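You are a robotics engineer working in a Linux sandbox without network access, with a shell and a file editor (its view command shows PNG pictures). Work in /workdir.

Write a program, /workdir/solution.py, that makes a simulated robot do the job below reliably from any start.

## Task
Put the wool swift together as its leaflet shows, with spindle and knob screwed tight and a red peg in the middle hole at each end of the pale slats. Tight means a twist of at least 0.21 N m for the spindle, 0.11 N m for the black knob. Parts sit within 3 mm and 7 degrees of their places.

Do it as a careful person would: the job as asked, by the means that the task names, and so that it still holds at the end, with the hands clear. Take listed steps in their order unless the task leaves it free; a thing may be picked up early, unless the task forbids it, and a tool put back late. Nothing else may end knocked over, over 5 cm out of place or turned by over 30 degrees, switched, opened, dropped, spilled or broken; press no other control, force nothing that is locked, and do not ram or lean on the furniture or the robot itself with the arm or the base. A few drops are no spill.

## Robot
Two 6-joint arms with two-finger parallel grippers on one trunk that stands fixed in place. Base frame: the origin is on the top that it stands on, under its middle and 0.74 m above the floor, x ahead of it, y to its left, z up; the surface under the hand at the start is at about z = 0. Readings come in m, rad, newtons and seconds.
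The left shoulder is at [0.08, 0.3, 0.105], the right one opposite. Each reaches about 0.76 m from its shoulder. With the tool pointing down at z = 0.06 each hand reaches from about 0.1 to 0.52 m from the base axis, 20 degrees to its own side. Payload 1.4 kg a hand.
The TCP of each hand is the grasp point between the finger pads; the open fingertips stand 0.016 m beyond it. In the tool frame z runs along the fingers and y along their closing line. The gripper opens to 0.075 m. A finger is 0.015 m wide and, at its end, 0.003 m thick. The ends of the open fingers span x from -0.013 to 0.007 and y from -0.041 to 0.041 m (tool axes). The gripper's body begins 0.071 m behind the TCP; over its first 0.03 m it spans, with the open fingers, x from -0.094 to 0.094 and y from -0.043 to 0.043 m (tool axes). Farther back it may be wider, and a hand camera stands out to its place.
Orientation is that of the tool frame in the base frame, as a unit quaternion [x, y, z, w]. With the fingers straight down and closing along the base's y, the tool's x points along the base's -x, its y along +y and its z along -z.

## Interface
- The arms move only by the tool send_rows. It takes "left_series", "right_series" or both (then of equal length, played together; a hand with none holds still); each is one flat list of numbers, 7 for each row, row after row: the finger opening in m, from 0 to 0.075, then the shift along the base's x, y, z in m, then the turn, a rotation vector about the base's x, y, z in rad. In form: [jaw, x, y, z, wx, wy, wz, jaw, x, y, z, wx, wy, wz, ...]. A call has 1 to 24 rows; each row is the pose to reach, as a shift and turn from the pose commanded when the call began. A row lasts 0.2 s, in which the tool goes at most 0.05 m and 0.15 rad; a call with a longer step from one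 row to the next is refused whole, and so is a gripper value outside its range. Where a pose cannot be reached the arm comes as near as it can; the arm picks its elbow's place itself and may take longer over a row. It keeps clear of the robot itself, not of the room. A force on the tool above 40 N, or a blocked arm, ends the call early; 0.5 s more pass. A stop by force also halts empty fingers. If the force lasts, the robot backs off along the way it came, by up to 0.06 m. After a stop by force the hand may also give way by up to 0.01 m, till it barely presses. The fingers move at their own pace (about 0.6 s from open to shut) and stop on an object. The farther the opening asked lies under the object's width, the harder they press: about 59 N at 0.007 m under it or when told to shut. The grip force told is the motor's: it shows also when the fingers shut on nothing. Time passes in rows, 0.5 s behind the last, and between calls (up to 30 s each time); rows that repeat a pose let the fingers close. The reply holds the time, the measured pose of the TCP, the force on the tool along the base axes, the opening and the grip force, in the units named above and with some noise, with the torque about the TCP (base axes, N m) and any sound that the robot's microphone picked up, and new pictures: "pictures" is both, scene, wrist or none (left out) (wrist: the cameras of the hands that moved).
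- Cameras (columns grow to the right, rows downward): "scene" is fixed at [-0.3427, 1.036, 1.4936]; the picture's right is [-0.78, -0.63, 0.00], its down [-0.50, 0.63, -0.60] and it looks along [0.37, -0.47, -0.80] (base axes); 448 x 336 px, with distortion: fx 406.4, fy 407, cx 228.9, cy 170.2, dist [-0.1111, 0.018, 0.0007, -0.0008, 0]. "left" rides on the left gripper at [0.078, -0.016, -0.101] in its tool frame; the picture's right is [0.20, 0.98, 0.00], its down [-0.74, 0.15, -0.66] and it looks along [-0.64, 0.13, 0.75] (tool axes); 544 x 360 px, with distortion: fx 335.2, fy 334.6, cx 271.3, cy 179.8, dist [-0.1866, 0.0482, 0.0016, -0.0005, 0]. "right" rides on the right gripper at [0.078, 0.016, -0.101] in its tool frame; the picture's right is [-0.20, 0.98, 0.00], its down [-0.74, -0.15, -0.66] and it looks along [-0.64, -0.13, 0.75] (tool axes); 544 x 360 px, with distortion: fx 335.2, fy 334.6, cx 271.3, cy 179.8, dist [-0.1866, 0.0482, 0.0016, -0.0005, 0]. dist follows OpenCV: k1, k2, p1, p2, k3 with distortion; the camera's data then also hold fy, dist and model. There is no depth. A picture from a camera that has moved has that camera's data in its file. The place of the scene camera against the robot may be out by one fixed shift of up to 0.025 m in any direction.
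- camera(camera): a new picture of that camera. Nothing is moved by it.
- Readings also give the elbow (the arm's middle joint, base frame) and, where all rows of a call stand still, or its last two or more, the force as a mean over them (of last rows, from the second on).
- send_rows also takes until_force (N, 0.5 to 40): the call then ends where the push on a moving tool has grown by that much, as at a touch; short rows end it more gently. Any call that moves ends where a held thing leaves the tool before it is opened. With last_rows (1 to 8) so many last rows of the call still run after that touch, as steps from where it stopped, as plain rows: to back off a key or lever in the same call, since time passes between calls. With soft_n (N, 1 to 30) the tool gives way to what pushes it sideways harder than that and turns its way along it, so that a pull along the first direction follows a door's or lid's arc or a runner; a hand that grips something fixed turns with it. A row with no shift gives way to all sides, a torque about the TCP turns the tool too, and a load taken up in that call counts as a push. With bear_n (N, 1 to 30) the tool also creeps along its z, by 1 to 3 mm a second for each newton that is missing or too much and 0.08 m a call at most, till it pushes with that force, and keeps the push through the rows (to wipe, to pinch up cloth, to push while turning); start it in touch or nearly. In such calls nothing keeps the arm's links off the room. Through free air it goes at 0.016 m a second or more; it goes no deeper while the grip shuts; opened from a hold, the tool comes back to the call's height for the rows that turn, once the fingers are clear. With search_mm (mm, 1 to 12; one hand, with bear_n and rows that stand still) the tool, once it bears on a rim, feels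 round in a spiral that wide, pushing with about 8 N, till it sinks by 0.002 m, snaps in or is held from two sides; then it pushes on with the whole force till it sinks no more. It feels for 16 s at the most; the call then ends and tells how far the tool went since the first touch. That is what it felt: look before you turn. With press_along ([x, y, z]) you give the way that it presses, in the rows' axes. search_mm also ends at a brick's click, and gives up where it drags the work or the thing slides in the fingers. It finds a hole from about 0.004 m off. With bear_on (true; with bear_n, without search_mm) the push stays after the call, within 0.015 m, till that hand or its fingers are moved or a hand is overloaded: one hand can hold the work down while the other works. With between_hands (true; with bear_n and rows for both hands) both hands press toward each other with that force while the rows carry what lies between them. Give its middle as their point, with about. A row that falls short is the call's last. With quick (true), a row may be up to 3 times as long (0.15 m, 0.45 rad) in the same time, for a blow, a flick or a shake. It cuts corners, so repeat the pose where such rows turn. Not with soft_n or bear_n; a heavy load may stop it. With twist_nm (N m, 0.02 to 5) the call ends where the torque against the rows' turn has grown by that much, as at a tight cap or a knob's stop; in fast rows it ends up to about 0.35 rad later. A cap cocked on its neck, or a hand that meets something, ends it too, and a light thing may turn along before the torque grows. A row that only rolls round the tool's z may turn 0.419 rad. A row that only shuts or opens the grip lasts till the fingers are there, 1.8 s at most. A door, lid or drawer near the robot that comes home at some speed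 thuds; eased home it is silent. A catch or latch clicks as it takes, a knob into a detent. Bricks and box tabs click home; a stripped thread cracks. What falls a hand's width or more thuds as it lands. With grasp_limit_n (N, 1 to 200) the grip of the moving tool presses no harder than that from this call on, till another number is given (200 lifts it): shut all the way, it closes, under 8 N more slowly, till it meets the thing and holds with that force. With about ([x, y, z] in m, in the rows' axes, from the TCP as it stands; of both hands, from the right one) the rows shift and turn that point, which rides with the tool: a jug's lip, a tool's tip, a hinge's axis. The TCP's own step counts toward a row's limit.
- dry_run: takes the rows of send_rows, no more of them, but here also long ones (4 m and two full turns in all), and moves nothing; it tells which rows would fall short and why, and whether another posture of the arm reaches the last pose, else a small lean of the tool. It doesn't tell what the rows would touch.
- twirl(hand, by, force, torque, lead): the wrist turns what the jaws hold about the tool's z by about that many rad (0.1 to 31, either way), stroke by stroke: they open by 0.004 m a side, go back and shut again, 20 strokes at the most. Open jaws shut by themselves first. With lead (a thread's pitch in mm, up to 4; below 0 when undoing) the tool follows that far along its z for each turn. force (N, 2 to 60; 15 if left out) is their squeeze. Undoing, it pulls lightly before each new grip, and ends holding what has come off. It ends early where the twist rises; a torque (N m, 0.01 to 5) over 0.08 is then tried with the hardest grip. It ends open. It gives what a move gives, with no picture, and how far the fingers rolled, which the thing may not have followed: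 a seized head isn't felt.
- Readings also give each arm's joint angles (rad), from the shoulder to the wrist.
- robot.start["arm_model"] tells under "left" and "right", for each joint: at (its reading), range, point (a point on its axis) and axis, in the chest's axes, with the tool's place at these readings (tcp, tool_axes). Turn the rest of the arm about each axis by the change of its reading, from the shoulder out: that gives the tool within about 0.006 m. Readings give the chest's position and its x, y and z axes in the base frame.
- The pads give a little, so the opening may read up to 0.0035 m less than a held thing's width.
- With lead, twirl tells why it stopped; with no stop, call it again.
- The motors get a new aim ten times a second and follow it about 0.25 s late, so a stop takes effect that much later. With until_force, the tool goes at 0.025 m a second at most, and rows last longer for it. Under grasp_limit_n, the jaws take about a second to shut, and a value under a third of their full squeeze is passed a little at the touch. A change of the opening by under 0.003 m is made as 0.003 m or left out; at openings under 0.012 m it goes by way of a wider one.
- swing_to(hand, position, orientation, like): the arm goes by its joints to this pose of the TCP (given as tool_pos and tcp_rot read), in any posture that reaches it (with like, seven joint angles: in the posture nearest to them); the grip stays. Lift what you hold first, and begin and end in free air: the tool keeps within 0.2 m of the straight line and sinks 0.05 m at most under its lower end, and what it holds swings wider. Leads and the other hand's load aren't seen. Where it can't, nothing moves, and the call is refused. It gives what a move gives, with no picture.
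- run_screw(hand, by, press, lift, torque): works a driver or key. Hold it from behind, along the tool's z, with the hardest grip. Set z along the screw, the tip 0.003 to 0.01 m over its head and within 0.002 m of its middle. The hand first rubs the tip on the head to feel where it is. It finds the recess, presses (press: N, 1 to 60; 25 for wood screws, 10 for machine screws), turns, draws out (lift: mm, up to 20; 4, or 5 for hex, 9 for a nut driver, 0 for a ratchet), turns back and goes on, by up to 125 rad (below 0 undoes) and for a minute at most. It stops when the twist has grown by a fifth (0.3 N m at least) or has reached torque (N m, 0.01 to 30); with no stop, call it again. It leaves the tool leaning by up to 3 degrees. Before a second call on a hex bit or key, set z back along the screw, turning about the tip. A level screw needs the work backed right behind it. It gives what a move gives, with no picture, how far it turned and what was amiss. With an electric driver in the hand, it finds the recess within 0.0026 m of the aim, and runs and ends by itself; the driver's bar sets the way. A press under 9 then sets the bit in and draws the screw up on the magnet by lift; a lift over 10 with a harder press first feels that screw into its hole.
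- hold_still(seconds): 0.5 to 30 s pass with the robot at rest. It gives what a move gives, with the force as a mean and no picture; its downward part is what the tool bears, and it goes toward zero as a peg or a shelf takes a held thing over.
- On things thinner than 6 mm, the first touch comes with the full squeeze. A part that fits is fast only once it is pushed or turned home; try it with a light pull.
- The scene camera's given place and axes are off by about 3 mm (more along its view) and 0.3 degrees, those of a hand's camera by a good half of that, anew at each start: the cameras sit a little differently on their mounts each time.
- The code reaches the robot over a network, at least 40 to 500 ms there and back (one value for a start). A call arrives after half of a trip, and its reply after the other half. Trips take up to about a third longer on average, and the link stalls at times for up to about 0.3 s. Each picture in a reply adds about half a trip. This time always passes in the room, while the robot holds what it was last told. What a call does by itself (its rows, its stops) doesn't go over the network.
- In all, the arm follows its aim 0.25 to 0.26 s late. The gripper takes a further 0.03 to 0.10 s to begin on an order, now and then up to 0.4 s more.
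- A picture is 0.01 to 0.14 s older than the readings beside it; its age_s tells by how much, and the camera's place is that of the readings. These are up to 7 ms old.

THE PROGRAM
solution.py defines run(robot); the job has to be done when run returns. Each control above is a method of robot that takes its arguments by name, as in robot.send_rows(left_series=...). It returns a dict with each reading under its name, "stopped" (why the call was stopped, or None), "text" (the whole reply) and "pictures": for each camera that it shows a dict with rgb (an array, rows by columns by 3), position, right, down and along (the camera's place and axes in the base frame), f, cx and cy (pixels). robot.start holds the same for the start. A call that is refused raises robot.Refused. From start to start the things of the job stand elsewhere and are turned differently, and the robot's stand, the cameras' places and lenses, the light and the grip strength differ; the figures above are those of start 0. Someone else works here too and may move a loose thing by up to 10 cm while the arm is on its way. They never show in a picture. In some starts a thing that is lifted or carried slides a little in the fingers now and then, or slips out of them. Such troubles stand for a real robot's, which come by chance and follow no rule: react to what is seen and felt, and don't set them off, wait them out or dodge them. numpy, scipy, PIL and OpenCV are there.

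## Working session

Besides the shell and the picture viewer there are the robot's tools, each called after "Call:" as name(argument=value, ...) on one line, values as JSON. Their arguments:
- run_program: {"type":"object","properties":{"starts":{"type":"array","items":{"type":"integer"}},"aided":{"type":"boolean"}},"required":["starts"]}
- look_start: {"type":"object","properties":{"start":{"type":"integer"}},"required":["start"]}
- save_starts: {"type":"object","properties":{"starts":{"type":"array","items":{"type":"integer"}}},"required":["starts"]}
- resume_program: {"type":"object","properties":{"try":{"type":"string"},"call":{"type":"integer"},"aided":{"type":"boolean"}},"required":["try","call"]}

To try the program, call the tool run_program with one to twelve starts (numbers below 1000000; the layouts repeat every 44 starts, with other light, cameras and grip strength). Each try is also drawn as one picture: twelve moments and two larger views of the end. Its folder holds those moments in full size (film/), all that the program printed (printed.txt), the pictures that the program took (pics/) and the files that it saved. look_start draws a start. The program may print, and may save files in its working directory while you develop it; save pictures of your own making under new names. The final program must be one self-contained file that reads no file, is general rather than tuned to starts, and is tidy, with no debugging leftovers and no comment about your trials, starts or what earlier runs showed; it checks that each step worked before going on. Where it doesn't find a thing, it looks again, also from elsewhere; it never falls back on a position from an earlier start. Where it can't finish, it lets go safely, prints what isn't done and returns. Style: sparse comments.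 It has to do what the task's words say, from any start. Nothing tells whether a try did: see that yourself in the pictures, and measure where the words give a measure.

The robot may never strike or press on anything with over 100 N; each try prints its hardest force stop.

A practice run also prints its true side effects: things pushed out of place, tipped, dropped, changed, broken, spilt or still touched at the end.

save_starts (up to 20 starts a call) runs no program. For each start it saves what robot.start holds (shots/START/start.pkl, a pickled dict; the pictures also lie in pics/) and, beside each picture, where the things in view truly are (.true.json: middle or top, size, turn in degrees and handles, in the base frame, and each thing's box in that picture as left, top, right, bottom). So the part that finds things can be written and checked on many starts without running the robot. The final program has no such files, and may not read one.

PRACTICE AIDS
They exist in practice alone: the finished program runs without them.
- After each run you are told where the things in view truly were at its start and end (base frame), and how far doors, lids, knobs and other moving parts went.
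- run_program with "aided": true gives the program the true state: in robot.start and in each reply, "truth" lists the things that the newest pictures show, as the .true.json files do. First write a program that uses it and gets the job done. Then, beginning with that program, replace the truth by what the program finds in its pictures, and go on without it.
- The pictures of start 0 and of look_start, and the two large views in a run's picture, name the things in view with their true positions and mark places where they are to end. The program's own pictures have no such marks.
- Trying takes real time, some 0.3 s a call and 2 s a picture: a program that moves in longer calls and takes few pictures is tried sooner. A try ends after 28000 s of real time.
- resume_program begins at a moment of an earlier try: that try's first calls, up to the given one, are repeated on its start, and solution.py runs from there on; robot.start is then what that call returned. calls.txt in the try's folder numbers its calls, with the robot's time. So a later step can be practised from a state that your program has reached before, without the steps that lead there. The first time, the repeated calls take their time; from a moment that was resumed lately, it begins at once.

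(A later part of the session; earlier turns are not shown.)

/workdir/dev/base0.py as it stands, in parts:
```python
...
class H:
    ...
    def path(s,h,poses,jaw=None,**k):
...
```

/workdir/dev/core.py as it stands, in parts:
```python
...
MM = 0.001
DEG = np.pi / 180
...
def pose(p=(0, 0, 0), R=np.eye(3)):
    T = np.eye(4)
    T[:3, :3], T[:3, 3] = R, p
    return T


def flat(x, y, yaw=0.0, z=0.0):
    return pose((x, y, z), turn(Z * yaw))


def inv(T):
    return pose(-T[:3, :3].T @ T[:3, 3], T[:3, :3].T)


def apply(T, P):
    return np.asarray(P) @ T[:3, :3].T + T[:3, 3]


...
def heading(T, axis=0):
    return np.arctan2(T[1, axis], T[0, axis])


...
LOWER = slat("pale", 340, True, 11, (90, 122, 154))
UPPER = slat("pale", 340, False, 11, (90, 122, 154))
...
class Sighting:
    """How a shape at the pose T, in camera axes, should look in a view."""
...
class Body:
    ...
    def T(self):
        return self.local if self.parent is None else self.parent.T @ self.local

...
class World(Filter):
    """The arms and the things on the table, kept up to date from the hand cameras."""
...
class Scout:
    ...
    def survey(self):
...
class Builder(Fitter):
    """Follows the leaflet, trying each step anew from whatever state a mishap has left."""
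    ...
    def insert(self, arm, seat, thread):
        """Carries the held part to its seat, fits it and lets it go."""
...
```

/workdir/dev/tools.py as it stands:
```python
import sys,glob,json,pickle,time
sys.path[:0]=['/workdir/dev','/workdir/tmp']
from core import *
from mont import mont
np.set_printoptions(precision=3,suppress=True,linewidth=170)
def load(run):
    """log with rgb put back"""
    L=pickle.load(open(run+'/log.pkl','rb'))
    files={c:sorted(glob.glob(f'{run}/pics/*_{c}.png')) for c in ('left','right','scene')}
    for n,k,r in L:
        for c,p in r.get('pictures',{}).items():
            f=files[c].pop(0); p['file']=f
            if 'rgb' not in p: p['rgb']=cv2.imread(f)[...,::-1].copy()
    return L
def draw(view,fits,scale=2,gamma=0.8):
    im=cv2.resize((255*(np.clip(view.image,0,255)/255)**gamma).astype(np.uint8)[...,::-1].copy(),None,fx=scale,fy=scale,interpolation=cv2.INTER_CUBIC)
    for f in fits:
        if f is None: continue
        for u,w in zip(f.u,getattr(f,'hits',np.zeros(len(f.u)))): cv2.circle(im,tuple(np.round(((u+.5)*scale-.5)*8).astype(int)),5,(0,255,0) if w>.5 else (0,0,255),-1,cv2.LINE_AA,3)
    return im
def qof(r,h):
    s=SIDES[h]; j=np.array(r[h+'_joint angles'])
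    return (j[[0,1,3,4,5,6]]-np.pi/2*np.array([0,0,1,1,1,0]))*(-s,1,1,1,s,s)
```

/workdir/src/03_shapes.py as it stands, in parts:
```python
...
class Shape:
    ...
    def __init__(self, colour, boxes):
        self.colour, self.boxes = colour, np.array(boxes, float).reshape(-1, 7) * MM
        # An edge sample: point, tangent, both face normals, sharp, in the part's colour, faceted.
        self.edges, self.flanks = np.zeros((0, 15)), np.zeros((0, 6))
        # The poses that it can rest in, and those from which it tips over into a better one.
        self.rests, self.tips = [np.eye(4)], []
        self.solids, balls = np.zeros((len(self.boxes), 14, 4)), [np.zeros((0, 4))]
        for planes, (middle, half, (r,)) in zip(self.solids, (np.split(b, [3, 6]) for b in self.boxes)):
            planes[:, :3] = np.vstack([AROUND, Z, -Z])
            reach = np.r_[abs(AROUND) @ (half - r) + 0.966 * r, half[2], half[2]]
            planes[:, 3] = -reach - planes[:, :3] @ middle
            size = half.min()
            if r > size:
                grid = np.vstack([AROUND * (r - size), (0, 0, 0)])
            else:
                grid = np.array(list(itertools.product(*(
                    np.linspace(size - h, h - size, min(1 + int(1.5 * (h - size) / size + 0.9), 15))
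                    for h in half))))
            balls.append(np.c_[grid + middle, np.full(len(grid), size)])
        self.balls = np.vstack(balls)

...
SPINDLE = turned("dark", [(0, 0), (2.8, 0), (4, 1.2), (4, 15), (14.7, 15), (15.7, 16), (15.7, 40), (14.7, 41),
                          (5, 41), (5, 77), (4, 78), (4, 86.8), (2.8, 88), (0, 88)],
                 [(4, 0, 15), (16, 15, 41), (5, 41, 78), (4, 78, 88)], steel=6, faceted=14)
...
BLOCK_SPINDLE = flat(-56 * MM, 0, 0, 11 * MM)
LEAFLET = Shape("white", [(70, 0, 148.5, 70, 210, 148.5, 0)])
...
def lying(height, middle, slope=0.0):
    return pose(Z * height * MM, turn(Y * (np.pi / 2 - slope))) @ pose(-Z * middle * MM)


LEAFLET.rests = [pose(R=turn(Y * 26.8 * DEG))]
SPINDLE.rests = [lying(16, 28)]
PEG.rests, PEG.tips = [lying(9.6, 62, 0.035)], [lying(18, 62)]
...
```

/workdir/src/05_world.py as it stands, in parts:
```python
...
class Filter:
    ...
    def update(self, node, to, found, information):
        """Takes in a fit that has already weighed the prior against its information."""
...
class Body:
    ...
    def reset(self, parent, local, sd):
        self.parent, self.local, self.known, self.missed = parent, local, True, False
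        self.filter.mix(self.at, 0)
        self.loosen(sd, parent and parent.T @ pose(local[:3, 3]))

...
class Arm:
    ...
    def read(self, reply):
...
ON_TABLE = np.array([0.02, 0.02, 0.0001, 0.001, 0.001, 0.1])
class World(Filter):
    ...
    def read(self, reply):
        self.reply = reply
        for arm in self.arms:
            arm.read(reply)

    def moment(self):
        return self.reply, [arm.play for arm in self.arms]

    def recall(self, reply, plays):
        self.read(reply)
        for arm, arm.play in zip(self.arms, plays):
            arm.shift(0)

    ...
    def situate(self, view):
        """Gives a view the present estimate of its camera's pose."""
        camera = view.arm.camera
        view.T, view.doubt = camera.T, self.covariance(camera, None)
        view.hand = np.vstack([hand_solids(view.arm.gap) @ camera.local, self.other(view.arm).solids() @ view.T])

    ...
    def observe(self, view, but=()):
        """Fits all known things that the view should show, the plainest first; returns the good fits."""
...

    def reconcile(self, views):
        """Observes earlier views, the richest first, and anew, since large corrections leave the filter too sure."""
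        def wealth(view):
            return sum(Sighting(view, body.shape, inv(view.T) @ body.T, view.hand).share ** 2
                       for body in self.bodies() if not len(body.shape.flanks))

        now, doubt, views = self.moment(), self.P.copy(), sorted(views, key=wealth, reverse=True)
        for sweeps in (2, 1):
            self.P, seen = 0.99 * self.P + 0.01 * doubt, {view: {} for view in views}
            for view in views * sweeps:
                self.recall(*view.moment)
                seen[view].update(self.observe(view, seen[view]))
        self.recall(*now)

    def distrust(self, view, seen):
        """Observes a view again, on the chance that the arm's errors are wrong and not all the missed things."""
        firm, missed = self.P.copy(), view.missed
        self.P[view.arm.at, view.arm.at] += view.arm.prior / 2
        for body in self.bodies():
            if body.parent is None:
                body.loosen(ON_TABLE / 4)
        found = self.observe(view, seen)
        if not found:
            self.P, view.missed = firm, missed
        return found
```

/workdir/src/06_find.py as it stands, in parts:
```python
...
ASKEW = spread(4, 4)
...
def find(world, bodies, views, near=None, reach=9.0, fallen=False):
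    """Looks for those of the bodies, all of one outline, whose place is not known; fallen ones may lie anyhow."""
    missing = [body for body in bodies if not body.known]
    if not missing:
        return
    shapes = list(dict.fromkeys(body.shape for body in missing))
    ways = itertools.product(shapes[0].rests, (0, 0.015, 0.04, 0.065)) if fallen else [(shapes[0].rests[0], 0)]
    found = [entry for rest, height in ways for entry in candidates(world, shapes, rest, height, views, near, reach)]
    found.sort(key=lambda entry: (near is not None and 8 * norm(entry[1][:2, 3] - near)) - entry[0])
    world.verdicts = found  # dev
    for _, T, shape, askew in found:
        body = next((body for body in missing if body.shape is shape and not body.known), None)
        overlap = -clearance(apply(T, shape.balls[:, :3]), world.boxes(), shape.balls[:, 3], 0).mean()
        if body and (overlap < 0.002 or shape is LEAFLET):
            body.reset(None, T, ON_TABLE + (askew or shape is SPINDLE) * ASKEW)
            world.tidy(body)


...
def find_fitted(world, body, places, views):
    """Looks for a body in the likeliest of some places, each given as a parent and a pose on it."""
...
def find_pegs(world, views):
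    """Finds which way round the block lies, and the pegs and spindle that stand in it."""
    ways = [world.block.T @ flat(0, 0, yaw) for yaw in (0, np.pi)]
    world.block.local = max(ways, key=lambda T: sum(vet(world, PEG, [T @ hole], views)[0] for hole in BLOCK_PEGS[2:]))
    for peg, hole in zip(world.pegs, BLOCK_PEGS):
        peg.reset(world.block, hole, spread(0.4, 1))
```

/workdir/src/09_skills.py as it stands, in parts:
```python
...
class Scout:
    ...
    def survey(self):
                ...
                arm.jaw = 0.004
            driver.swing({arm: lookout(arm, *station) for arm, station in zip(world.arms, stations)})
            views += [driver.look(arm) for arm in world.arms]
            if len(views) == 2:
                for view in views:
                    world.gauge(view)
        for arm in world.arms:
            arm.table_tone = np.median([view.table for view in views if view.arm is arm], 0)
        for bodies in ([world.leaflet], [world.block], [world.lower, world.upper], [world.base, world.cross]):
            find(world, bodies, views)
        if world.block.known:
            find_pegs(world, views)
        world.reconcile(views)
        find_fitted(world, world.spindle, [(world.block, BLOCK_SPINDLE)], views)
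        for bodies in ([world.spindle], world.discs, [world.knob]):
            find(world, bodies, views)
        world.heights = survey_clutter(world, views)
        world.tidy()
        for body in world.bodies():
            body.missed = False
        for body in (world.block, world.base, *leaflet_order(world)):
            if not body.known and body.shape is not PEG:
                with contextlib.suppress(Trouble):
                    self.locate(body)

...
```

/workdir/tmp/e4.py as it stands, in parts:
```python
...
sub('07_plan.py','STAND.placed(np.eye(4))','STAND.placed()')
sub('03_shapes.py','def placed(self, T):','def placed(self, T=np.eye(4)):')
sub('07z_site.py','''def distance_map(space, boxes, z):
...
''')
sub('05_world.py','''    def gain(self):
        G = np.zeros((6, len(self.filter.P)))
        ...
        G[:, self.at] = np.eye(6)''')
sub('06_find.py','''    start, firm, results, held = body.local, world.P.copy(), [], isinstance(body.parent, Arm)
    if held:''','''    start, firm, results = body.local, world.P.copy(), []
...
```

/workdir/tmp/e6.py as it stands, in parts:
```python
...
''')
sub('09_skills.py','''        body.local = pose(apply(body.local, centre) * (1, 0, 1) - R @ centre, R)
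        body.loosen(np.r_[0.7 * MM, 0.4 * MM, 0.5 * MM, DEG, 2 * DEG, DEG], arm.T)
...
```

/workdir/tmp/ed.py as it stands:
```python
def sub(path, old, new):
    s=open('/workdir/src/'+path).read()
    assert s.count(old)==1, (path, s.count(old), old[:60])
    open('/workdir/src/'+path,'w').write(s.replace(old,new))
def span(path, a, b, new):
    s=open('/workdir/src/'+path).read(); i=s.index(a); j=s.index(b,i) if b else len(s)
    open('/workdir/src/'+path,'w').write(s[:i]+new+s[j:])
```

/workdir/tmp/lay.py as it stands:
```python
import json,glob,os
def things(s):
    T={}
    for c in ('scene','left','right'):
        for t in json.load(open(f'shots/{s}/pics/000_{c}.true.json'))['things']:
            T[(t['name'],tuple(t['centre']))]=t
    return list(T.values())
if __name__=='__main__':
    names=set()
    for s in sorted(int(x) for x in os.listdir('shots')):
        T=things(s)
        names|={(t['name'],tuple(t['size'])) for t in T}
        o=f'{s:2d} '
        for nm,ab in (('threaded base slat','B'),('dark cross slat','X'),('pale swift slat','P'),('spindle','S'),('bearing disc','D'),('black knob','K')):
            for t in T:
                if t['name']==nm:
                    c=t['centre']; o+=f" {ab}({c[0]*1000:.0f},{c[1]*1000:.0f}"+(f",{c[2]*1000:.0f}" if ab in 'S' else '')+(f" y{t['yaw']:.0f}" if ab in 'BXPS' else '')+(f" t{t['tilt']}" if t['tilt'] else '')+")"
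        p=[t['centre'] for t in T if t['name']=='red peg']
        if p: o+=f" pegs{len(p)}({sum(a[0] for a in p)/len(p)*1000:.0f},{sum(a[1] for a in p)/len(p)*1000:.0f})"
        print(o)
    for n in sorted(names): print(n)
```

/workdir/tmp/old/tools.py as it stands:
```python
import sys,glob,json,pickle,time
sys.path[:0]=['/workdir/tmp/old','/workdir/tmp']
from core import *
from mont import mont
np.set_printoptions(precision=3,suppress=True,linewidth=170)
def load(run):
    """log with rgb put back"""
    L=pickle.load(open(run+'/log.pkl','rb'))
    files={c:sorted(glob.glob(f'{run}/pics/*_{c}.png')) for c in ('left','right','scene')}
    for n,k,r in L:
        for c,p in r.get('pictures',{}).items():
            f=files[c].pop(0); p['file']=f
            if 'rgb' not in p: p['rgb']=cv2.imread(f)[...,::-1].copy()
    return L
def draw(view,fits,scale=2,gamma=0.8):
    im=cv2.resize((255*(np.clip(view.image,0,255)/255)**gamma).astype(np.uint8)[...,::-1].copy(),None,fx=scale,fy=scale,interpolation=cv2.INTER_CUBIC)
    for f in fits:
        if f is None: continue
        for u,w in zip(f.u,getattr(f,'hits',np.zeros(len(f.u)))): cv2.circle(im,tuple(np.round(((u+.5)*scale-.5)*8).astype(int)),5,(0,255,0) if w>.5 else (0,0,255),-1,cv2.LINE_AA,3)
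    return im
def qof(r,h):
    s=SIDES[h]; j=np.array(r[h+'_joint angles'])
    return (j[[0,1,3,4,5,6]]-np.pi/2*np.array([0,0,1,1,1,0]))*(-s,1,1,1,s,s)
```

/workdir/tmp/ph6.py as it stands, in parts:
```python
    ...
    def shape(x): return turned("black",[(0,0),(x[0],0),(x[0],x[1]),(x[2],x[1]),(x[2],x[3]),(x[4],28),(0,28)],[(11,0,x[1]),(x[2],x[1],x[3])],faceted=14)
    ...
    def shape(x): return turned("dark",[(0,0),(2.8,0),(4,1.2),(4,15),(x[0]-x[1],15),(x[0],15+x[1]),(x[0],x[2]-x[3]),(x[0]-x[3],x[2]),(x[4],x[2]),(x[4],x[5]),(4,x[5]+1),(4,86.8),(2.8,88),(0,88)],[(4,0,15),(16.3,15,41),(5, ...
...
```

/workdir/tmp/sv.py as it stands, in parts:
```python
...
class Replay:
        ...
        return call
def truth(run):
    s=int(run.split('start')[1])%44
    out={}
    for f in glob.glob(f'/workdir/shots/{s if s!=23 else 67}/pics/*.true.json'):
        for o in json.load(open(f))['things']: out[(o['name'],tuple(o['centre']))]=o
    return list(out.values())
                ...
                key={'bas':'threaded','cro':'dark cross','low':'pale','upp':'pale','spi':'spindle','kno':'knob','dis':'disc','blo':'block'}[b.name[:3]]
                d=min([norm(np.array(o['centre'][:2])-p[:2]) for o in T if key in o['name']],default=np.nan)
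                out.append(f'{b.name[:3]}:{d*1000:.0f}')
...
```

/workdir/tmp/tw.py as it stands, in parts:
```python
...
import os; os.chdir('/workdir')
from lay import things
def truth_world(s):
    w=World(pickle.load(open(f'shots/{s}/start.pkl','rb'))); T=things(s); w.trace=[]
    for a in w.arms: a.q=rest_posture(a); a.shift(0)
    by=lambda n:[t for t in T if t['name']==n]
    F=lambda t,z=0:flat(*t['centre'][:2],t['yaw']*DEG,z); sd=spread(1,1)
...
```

```bash
cd /workdir && export OMP_NUM_THREADS=1 && V=1 python3 tmp/sv.py runs/027_start39 | cut -c1-200; for s in 7 14 17 29 34 47 52 66 87; do grep -A1 "DONE survey" runs/027_start$s/dbg.txt | tail -1 | cut -c1-200; done
```

```text
l upp:77,0.86,2 low:353,0.92,6 !cro:149,0.82,5 bas:165,0.94,4
r bas:355,0.99,8 cro:330,0.95,1 peg:117,0.95,2 peg:75,1.00,0 blo:67,0.99,3 lea:56,1.00,2
l low:384,0.93,1 upp:509,0.91,12
l bas:92,0.96,2 cro:113,0.98,1 upp:153,0.97,8 low:154,0.97,1 lea:68,0.88,3
l bas:244,0.97,3 cro:219,0.96,1 blo:201,0.95,2 peg:117,0.96,2 peg:96,0.99,0 peg:113,0.97,0 peg:53,1.00,0 lea:61,0.75,2
l blo:261,0.91,0 peg:97,1.00,1 peg:113,0.98,0 peg:112,1.00,0 peg:111,0.95,0 lea:24,0.67,1
r blo:173,0.97,1 peg:100,0.98,0 peg:98,1.00,1 peg:117,0.98,2 peg:116,0.99,1 cro:76,0.99,0 bas:121,0.96,0 lea:38,1.00,2
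r blo:211,0.97,2 peg:82,0.91,1
l bas:115,0.95,1 cro:115,0.95,0 lea:113,0.65,0
r 
r 
r blo:58,0.90,0
l cro:154,0.91,1
r 
l 
l 
l 
l 
r 
r 
l 
r 
r 
r 
l low:423,0.90,0 upp:428,0.97,0 bas:150,0.95,0 cro:155,0.76,1
r bas:324,1.00,0 cro:321,0.90,2 peg:116,0.98,0 peg:75,0.99,0 blo:67,0.99,2 lea:57,0.98,1
l low:380,0.96,0 upp:509,0.95,0
l bas:181,0.97,0 cro:184,0.91,0 low:154,0.99,1 upp:154,0.98,0 lea:67,0.82,1
l bas:243,0.97,1 cro:238,0.87,0 blo:201,0.96,1 peg:117,0.96,0 peg:96,0.99,0 peg:113,0.98,0 peg:55,1.00,0 lea:61,0.79,0
l blo:260,0.90,0 peg:97,1.00,0 peg:113,0.99,0 peg:112,1.00,0 peg:111,0.97,0 lea:24,0.83,1
r blo:170,0.97,1 peg:100,0.97,0 peg:98,1.00,0 peg:117,0.98,1 peg:116,0.99,0 bas:121,0.93,0 cro:103,0.98,0 lea:38,1.00,1
r blo:211,0.96,0 peg:82,0.91,0
l cro:89,0.99,1 bas:66,0.94,0 lea:114,0.85,23
r 
r 
r blo:58,0.90,0
027_start39 bas:2 cro:281 low:2 upp:2 spi:1 kno:2 dis:2 dis:2 blo:nan chi [7.9, 14.5] bad 0/48 18s
 21    29 bas[325,102,0] cro[346,351,0] low[426,471,0] upp[471,574,0] spi[287,-143,16] kno[159,-226,0] dis[450,69,0] dis[321,-273,0] peg[403,-170,10] peg[403,-110,10] peg[460,-170,10] peg[460,-110,10]
 21    28 bas[310,-45,0] cro[386,222,0] low[432,312,0] upp[487,402,0] spi[262,-311,16] kno[172,-300,0] dis[240,-425,0] dis[341,92,0] peg[429,-352,10] peg[408,-296,10] peg[482,-332,10] peg[461,-276,10]
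 32    97 bas[308,-19,0] cro[334,181,0] low[380,265,0] upp[355,386,0] spi[257,-298,15] kno[19,-462,0] dis[296,-224,0] dis[400,-249,0] peg[328,-394,10] peg[340,-336,10] peg[384,-405,10] peg[396,-347,10
 21    34 bas[347,119,0] cro[277,340,0] low[348,468,0] upp[318,546,0] spi[132,-209,16] kno[23,-171,0] dis[66,98,0] dis[204,117,0] peg[343,-156,10] peg[325,-99,10] peg[397,-140,10] peg[380,-82,10] blo[
 21    32 bas[429,127,1] cro[317,374,0] low[377,480,0] upp[477,569,0] spi[310,-178,16] kno[132,-192,0] dis[244,-224,0] dis[545,-244,0] peg[417,-183,10] peg[419,-123,10] peg[474,-185,10] peg[476,-125,1
 21    33 bas[387,26,0] cro[334,173,0] low[381,312,0] upp[283,412,0] spi[297,-237,16] kno[215,-308,0] dis[497,-129,0] dis[352,-453,0] peg[408,-322,10] peg[410,-262,10] peg[466,-324,10] peg[467,-264,9]
 21    33 bas[300,251,0] cro[259,461,0] low[364,527,0] upp[364,527,0] spi[264,-116,16] kno[164,-286,0] dis[206,-51,0] dis[354,122,0] peg[367,-148,10] peg[397,-96,10] peg[416,-176,10] peg[446,-124,10] 
 31    80 bas[336,-46,0] cro[342,192,0] low[357,334,0] upp[357,334,0] spi[281,-310,26] kno[178,-379,0] dis[201,-46,0] dis[290,-336,0] peg[479,-325,10] peg[488,-266,10] peg[535,-335,10] peg[544,-275,10
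 21    35 bas[284,190,0] cro[261,381,0] low[273,460,0] upp[246,573,0] spi[151,-9,16] kno[180,-231,0] dis[317,13,0] dis[117,180,0] peg[235,-139,10] peg[232,-79,10] peg[292,-136,10] peg[289,-76,10] blo[
```

```bash
cd /workdir && export OMP_NUM_THREADS=1 && cat > tmp/a2.py <<'E'
import sys; sys.path.insert(0,'tmp')
from sv import *
import core
np.set_printoptions(precision=0,suppress=True,linewidth=220)
class Stop(Exception): pass
def rec(w,views): raise Stop
World.reconcile=rec
_vet=core.vet
def vet(world,shape,options,views,first=None,level=True):
    r=_vet(world,shape,options,views,first,level)
    if shape in (LOWER,UPPER) and r[0]>0: print('  view',views.index(first),'LOW' if shape is LOWER else 'UPP',round(r[0],1),r[1][:2,3]*1000,round(heading(r[1])/DEG))
    return r
core.vet=vet
for run in sys.argv[1:]:
    print(run,[(o['centre'][:2],o['tilt']) for o in truth(run) if 'pale' in o['name']])
    job=Builder(Replay(run))
    try: job.survey()
    except Stop: print([(b.name[:3],b.T[:2,3]*1000) for b in (job.world.lower,job.world.upper)])
E
python3 tmp/a2.py runs/027_start{18,39} > tmp/o1.txt & python3 tmp/a2.py runs/027_start{52,66} > tmp/o2.txt; wait; cat tmp/o1.txt tmp/o2.txt
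```

```text
runs/027_start18 [([0.426, 0.473], 0), ([0.438, 0.536], 180)]
  view 2 LOW 20.7 [432. 477.] -1
  view 2 UPP 17.7 [432. 477.] -1
  view 4 LOW 16.8 [434. 538.] 4
  view 4 UPP 22.5 [432. 538.] 3
  view 0 LOW 16.6 [472. 550.] 4
  view 0 UPP 16.5 [472. 550.] 4
  view 6 LOW 16.3 [422. 535.] 3
  view 6 UPP 21.2 [422. 535.] 4
[('low', array([432., 477.])), ('upp', array([432., 538.]))]
runs/027_start39 [([0.343, 0.511], 0), ([0.481, 0.635], 180)]
  view 0 LOW 10.9 [482. 651.] 177
  view 0 UPP 15.0 [482. 651.] 177
  view 4 LOW 12.3 [452. 605.] 178
  view 4 UPP 13.6 [452. 605.] 178
  view 2 LOW 11.3 [334. 509.] 1
  view 2 UPP 11.1 [334. 509.] 1
[('low', array([452., 605.])), ('upp', array([482., 651.]))]
runs/027_start52 [([0.361, 0.528], 0), ([0.35, 0.632], 180)]
  view 0 UPP 7.5 [364. 652.] 9
  view 4 LOW 4.9 [376. 678.] 10
  view 4 UPP 8.8 [375. 678.] 10
  view 4 UPP 3.9 [415. 685.] 12
  view 4 LOW 10.2 [372. 561.] 177
  view 4 UPP 9.2 [375. 561.] 177
  view 2 LOW 13.7 [385. 531.] -2
  view 2 UPP 11.2 [379. 536.] -2
[('low', array([385., 531.])), ('upp', array([375., 561.]))]
runs/027_start66 [([0.357, 0.331], 0), ([0.408, 0.419], 180)]
  view 2 LOW 18.4 [396. 435.] 3
  view 2 UPP 22.7 [396. 435.] 3
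  view 4 LOW 28.4 [345. 321.] 175
  view 4 UPP 23.8 [345. 321.] 175
  view 4 LOW 21.5 [398. 406.] 3
  view 4 UPP 24.7 [398. 406.] 3
  view 2 LOW 28.4 [345. 349.] 176
  view 2 UPP 24.7 [345. 348.] 176
  view 5 LOW 23.9 [391. 406.] 6
  view 5 UPP 24.4 [390. 406.] 6
  view 5 UPP 20.9 [431. 410.] 9
[('low', array([345., 321.])), ('upp', array([345., 348.]))]
```

View /workdir/tmp/a.png

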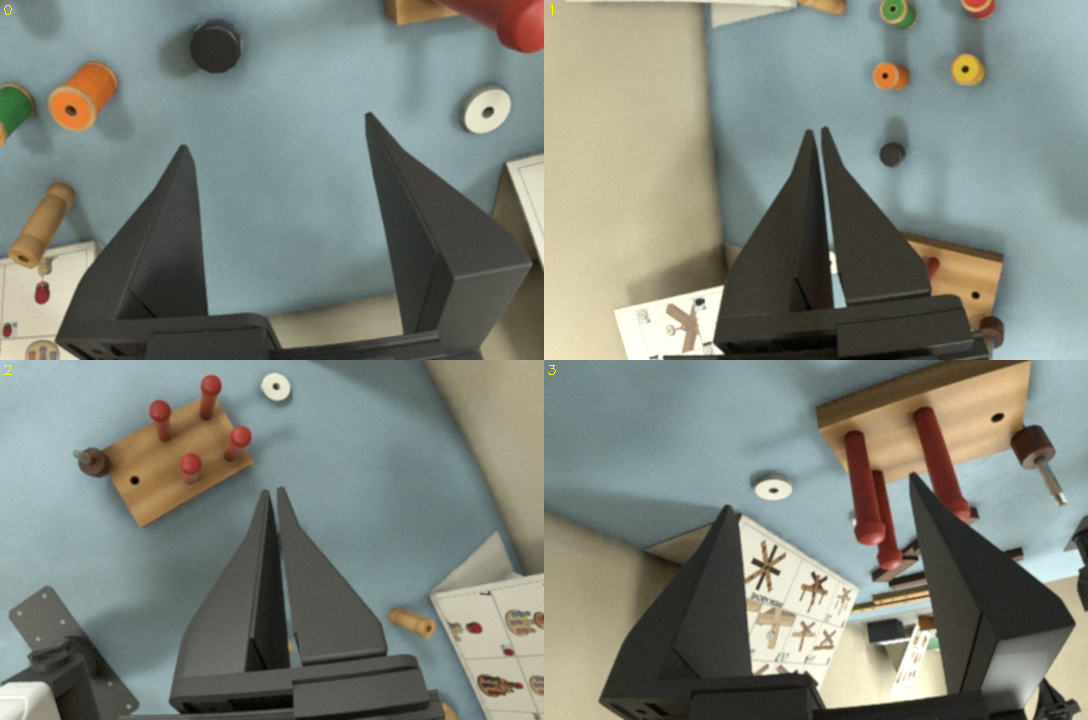

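```bash
cd /workdir && export OMP_NUM_THREADS=1 && cat > tmp/a3.py <<'E'
import sys; sys.path.insert(0,'tmp')
from tw import *
np.set_printoptions(precision=0,suppress=True,linewidth=220)
for s in [*range(23),67,*range(24,44)]:
    T=things(s); by=lambda n:[t for t in T if t['name']==n]
    P=by('red peg'); c=np.mean([t['centre'] for t in P],0); yaw=(np.median([p['yaw'] for p in P])-90)*DEG
    B=flat(c[0],c[1],yaw)@flat(-0.03,0); o=[]
    for t in T:
        z=round(t['centre'][2]*1000); n=t['name']
        usual={'spindle':16,'bearing disc':5,'black knob':14,'red peg':65,'threaded base slat':9,'dark cross slat':9,'pale swift slat':9}
        if n in usual and (abs(z-usual[n])>1 or min(abs(t['tilt']-a) for a in (0,90,180))>2): o.append(f"{n} z{z} tilt{t['tilt']} {apply(inv(B),t['centre'])[:2]*1000}")
    cnt={n:len(by(n)) for n in usual}
    miss=[n for n,k in zip(usual,(1,2,1,4,1,1,2)) if cnt[n]!=k]
    far=max(t['centre'][1] for t in T if t['name']=='pale swift slat')
    print(s,o,'unseen' if miss else '',miss or '',far) if o or miss else None
E
python3 tmp/a3.py
```

```text
0 [] unseen ['bearing disc'] 0.602
1 ['spindle z55 tilt0 [-56.   1.]']   0.594
4 [] unseen ['bearing disc'] 0.607
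5 ['spindle z55 tilt0 [-47.   9.]'] unseen ['bearing disc', 'red peg'] 0.615
13 [] unseen ['bearing disc'] 0.537
22 ['spindle z25 tilt91 [-182.  -87.]']   0.419
67 ['spindle z55 tilt0 [-56.  -1.]']   0.418
30 [] unseen ['spindle', 'black knob'] 0.578
34 [] unseen ['bearing disc'] 0.568
36 [] unseen ['bearing disc'] 0.417
38 ['spindle z55 tilt4 [-86.  38.]']   0.486
39 ['spindle z55 tilt0 [-56.  -0.]']   0.635
```

```bash
cd /workdir && export OMP_NUM_THREADS=1 && cat > tmp/e8.py <<'E'
import sys; sys.path.insert(0,'tmp')
from ed import *
span('09_skills.py','        for bodies in ([world.leaflet], [world.block], [world.lower','        world.heights = survey_clutter','''        find_all(world, views)
''')
span('05_world.py','    def reconcile(self, views):','    def distrust(','''    def reconcile(self, seen, sweeps):
        """Observes earlier views, the richest first, for what has not been seen in them yet."""
        def wealth(view):
            return sum(Sighting(view, body.shape, inv(view.T) @ body.T, view.hand).share ** 2
                       for body in self.bodies() if not len(body.shape.flanks) and body not in seen[view])

        now = self.moment()
        for view in sorted(seen, key=wealth, reverse=True) * sweeps:
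            self.recall(*view.moment)
            seen[view].update(self.observe(view, seen[view]))
        for view in seen:
            self.recall(*view.moment)
            self.situate(view)
        self.recall(*now)

''')
sub('06_find.py','''    ways = itertools.product(shapes[0].rests, (0, 0.015, 0.04, 0.065)) if fallen else [(shapes[0].rests[0], 0)]
''','''    ways = list(itertools.product(shapes[0].rests, (0, 0.015, 0.04, 0.065))) if fallen else [(shapes[0].rests[0], 0)]
    ways += [(perch, 0) for perch in shapes[0].perches]
''')
sub('06_find.py','''        if body and (overlap < 0.002 or shape is LEAFLET):
            body.reset(None, T, ON_TABLE + (askew or shape is SPINDLE) * ASKEW)
''','''        if body and (overlap < (0.002 if len(shape.flanks) else 0.001) or shape is LEAFLET):
            body.reset(None, T, ON_TABLE + (askew or shape in (SPINDLE, LEAFLET)) * ASKEW)
''')
sub('03_shapes.py','''        # The poses that it can rest in, and those from which it tips over into a better one.
        self.rests, self.tips = [np.eye(4)], []
''','''        # The poses that it can rest in, that it tips over from into a better one, and that it takes on the block.
        self.rests, self.tips, self.perches = [np.eye(4)], [], []
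''')
sub('03_shapes.py','SPINDLE.rests = [lying(16, 28)]','SPINDLE.rests, SPINDLE.perches = [lying(16, 28)], [pose(Z * 11 * MM)]')
open('src/06_find.py','a').write('''

def find_all(world, views):
    """Finds the things group by group; each group tells better where the cameras were for the next."""
    find(world, [world.leaflet], views)
    doubt, seen = world.P.copy(), {view: {world.leaflet: None} for view in views}
    for bodies in ([world.block], [world.base, world.cross], [world.lower, world.upper]):
        find(world, bodies, views)
        if world.block in bodies and world.block.known:
            find_pegs(world, views)
        world.reconcile(seen, 2)
    # Large corrections leave the filter too sure of itself.
    world.P = 0.99 * world.P + 0.01 * doubt
    world.reconcile({view: {} for view in views}, 1)
    find_fitted(world, world.spindle, [(world.block, BLOCK_SPINDLE)], views)
    for bodies in ([world.spindle], world.discs, [world.knob]):
        find(world, bodies, views)
''')
s=open('tmp/sv.py').read()
i=s.index('def truth'); j=s.index("V=os")
s=s[:i]+'''from lay import things
def truth(run):
    s=int(run.split('start')[1])%44
    return things(s if s!=23 else 67)
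'''+s[j:]
s=s.replace("if key in o['name']]","if key in o['name'] and (key!='pale' or (o['tilt']>90)==(b is w.upper))]")
open('tmp/sv.py','w').write(s)
E
python3 tmp/e8.py; ./mk.py; cat tmp/lay.py | head -20; (python3 tmp/sv.py runs/027_start{18,39,52,66,38,17,7,14,29} > tmp/o1.txt 2>&1 & python3 tmp/sv.py runs/027_start{34,47,87} runs/025_start{22,3,8,32,5,43} > tmp/o2.txt 2>&1; wait); cat tmp/o1.txt tmp/o2.txt
```

```text
import json,glob,os
def things(s):
    T={}
    for c in ('scene','left','right'):
        for t in json.load(open(f'shots/{s}/pics/000_{c}.true.json'))['things']:
            T[(t['name'],tuple(t['centre']))]=t
    return list(T.values())
if __name__=='__main__':
    names=set()
    for s in sorted(int(x) for x in os.listdir('shots')):
        T=things(s)
        names|={(t['name'],tuple(t['size'])) for t in T}
        o=f'{s:2d} '
        for nm,ab in (('threaded base slat','B'),('dark cross slat','X'),('pale swift slat','P'),('spindle','S'),('bearing disc','D'),('black knob','K')):
            for t in T:
                if t['name']==nm:
                    c=t['centre']; o+=f" {ab}({c[0]*1000:.0f},{c[1]*1000:.0f}"+(f",{c[2]*1000:.0f}" if ab in 'S' else '')+(f" y{t['yaw']:.0f}" if ab in 'BXPS' else '')+(f" t{t['tilt']}" if t['tilt'] else '')+")"
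        p=[t['centre'] for t in T if t['name']=='red peg']
        if p: o+=f" pegs{len(p)}({sum(a[0] for a in p)/len(p)*1000:.0f},{sum(a[1] for a in p)/len(p)*1000:.0f})"
        print(o)
027_start18 bas:2 cro:3 low:3 upp:3 spi:1 kno:3 dis:2 dis:2 blo:nan chi [4.4, 7.4] bad 2/43 20s
027_start39 bas:1 cro:2 low:2 upp:1 spi:1 kno:2 dis:1 dis:2 blo:nan chi [7.9, 15.8] bad 0/46 16s
027_start52 bas:2 cro:3 low:3 upp:3 spi:1 kno:2 dis:1 dis:1 blo:nan chi [11.5, 8.0] bad 1/42 17s
027_start66 bas:3 cro:3 low:4 upp:3 spi:4 kno:3 dis:3 dis:1009 blo:nan chi [8.9, 5.7] bad 2/48 21s
Traceback (most recent call last):
  File "/workdir/tmp/sv.py", line 39, in <module>
    t0=time.time(); job,log=survey(run); w=job.world; T=truth(run); out=[]
                            ~~~~~~^^^^^
  File "/workdir/tmp/sv.py", line 25, in survey
    job=Builder(Replay(run)); w=job.world
                ~~~~~~^^^^^
  File "/workdir/tmp/sv.py", line 9, in __init__
    L=pickle.load(open(run+'/log.pkl','rb'))[:24]
                  ~~~~^^^^^^^^^^^^^^^^^^^^^
FileNotFoundError: [Errno 2] No such file or directory: 'runs/027_start38/log.pkl'
027_start34 bas:2 cro:1 low:1 upp:1 spi:2 kno:1 dis:302 dis:1 blo:1 chi [6.1, 6.5] bad 0/47 21s
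027_start47 bas:2 cro:2 low:2 upp:1 spi:2 kno:3 dis:2 dis:3 blo:2 chi [7.8, 15.6] bad 0/40 18s
027_start87 bas:2 cro:2 low:1 upp:2 spi:2 kno:2 dis:1 dis:2 blo:nan chi [6.9, 3.2] bad 2/44 17s
025_start22 bas:3 cro:3 low:3 upp:3 spi:4 kno:2 dis:3 dis:MISSING blo:nan chi [8.7, 5.3] bad 0/47 19s
025_start3 bas:2 cro:2 low:2 upp:1 spi:3 kno:4 dis:2 dis:4 blo:2 chi [8.4, 15.4] bad 0/40 18s
025_start8 bas:1 cro:2 low:2 upp:3 spi:1 kno:1 dis:1 dis:1 blo:nan chi [11.1, 7.7] bad 5/42 18s
025_start32 bas:1 cro:1 low:1 upp:2 spi:2 kno:2 dis:1 dis:2 blo:1 chi [6.0, 12.0] bad 0/41 17s
025_start5 bas:3 cro:2 low:4 upp:5 spi:1 kno:0 dis:1 dis:362 blo:nan chi [6.1, 12.0] bad 1/46 16s
025_start43 bas:1 cro:1 low:1 upp:2 spi:2 kno:1 dis:1 dis:2 blo:nan chi [6.5, 3.9] bad 1/42 17s
```

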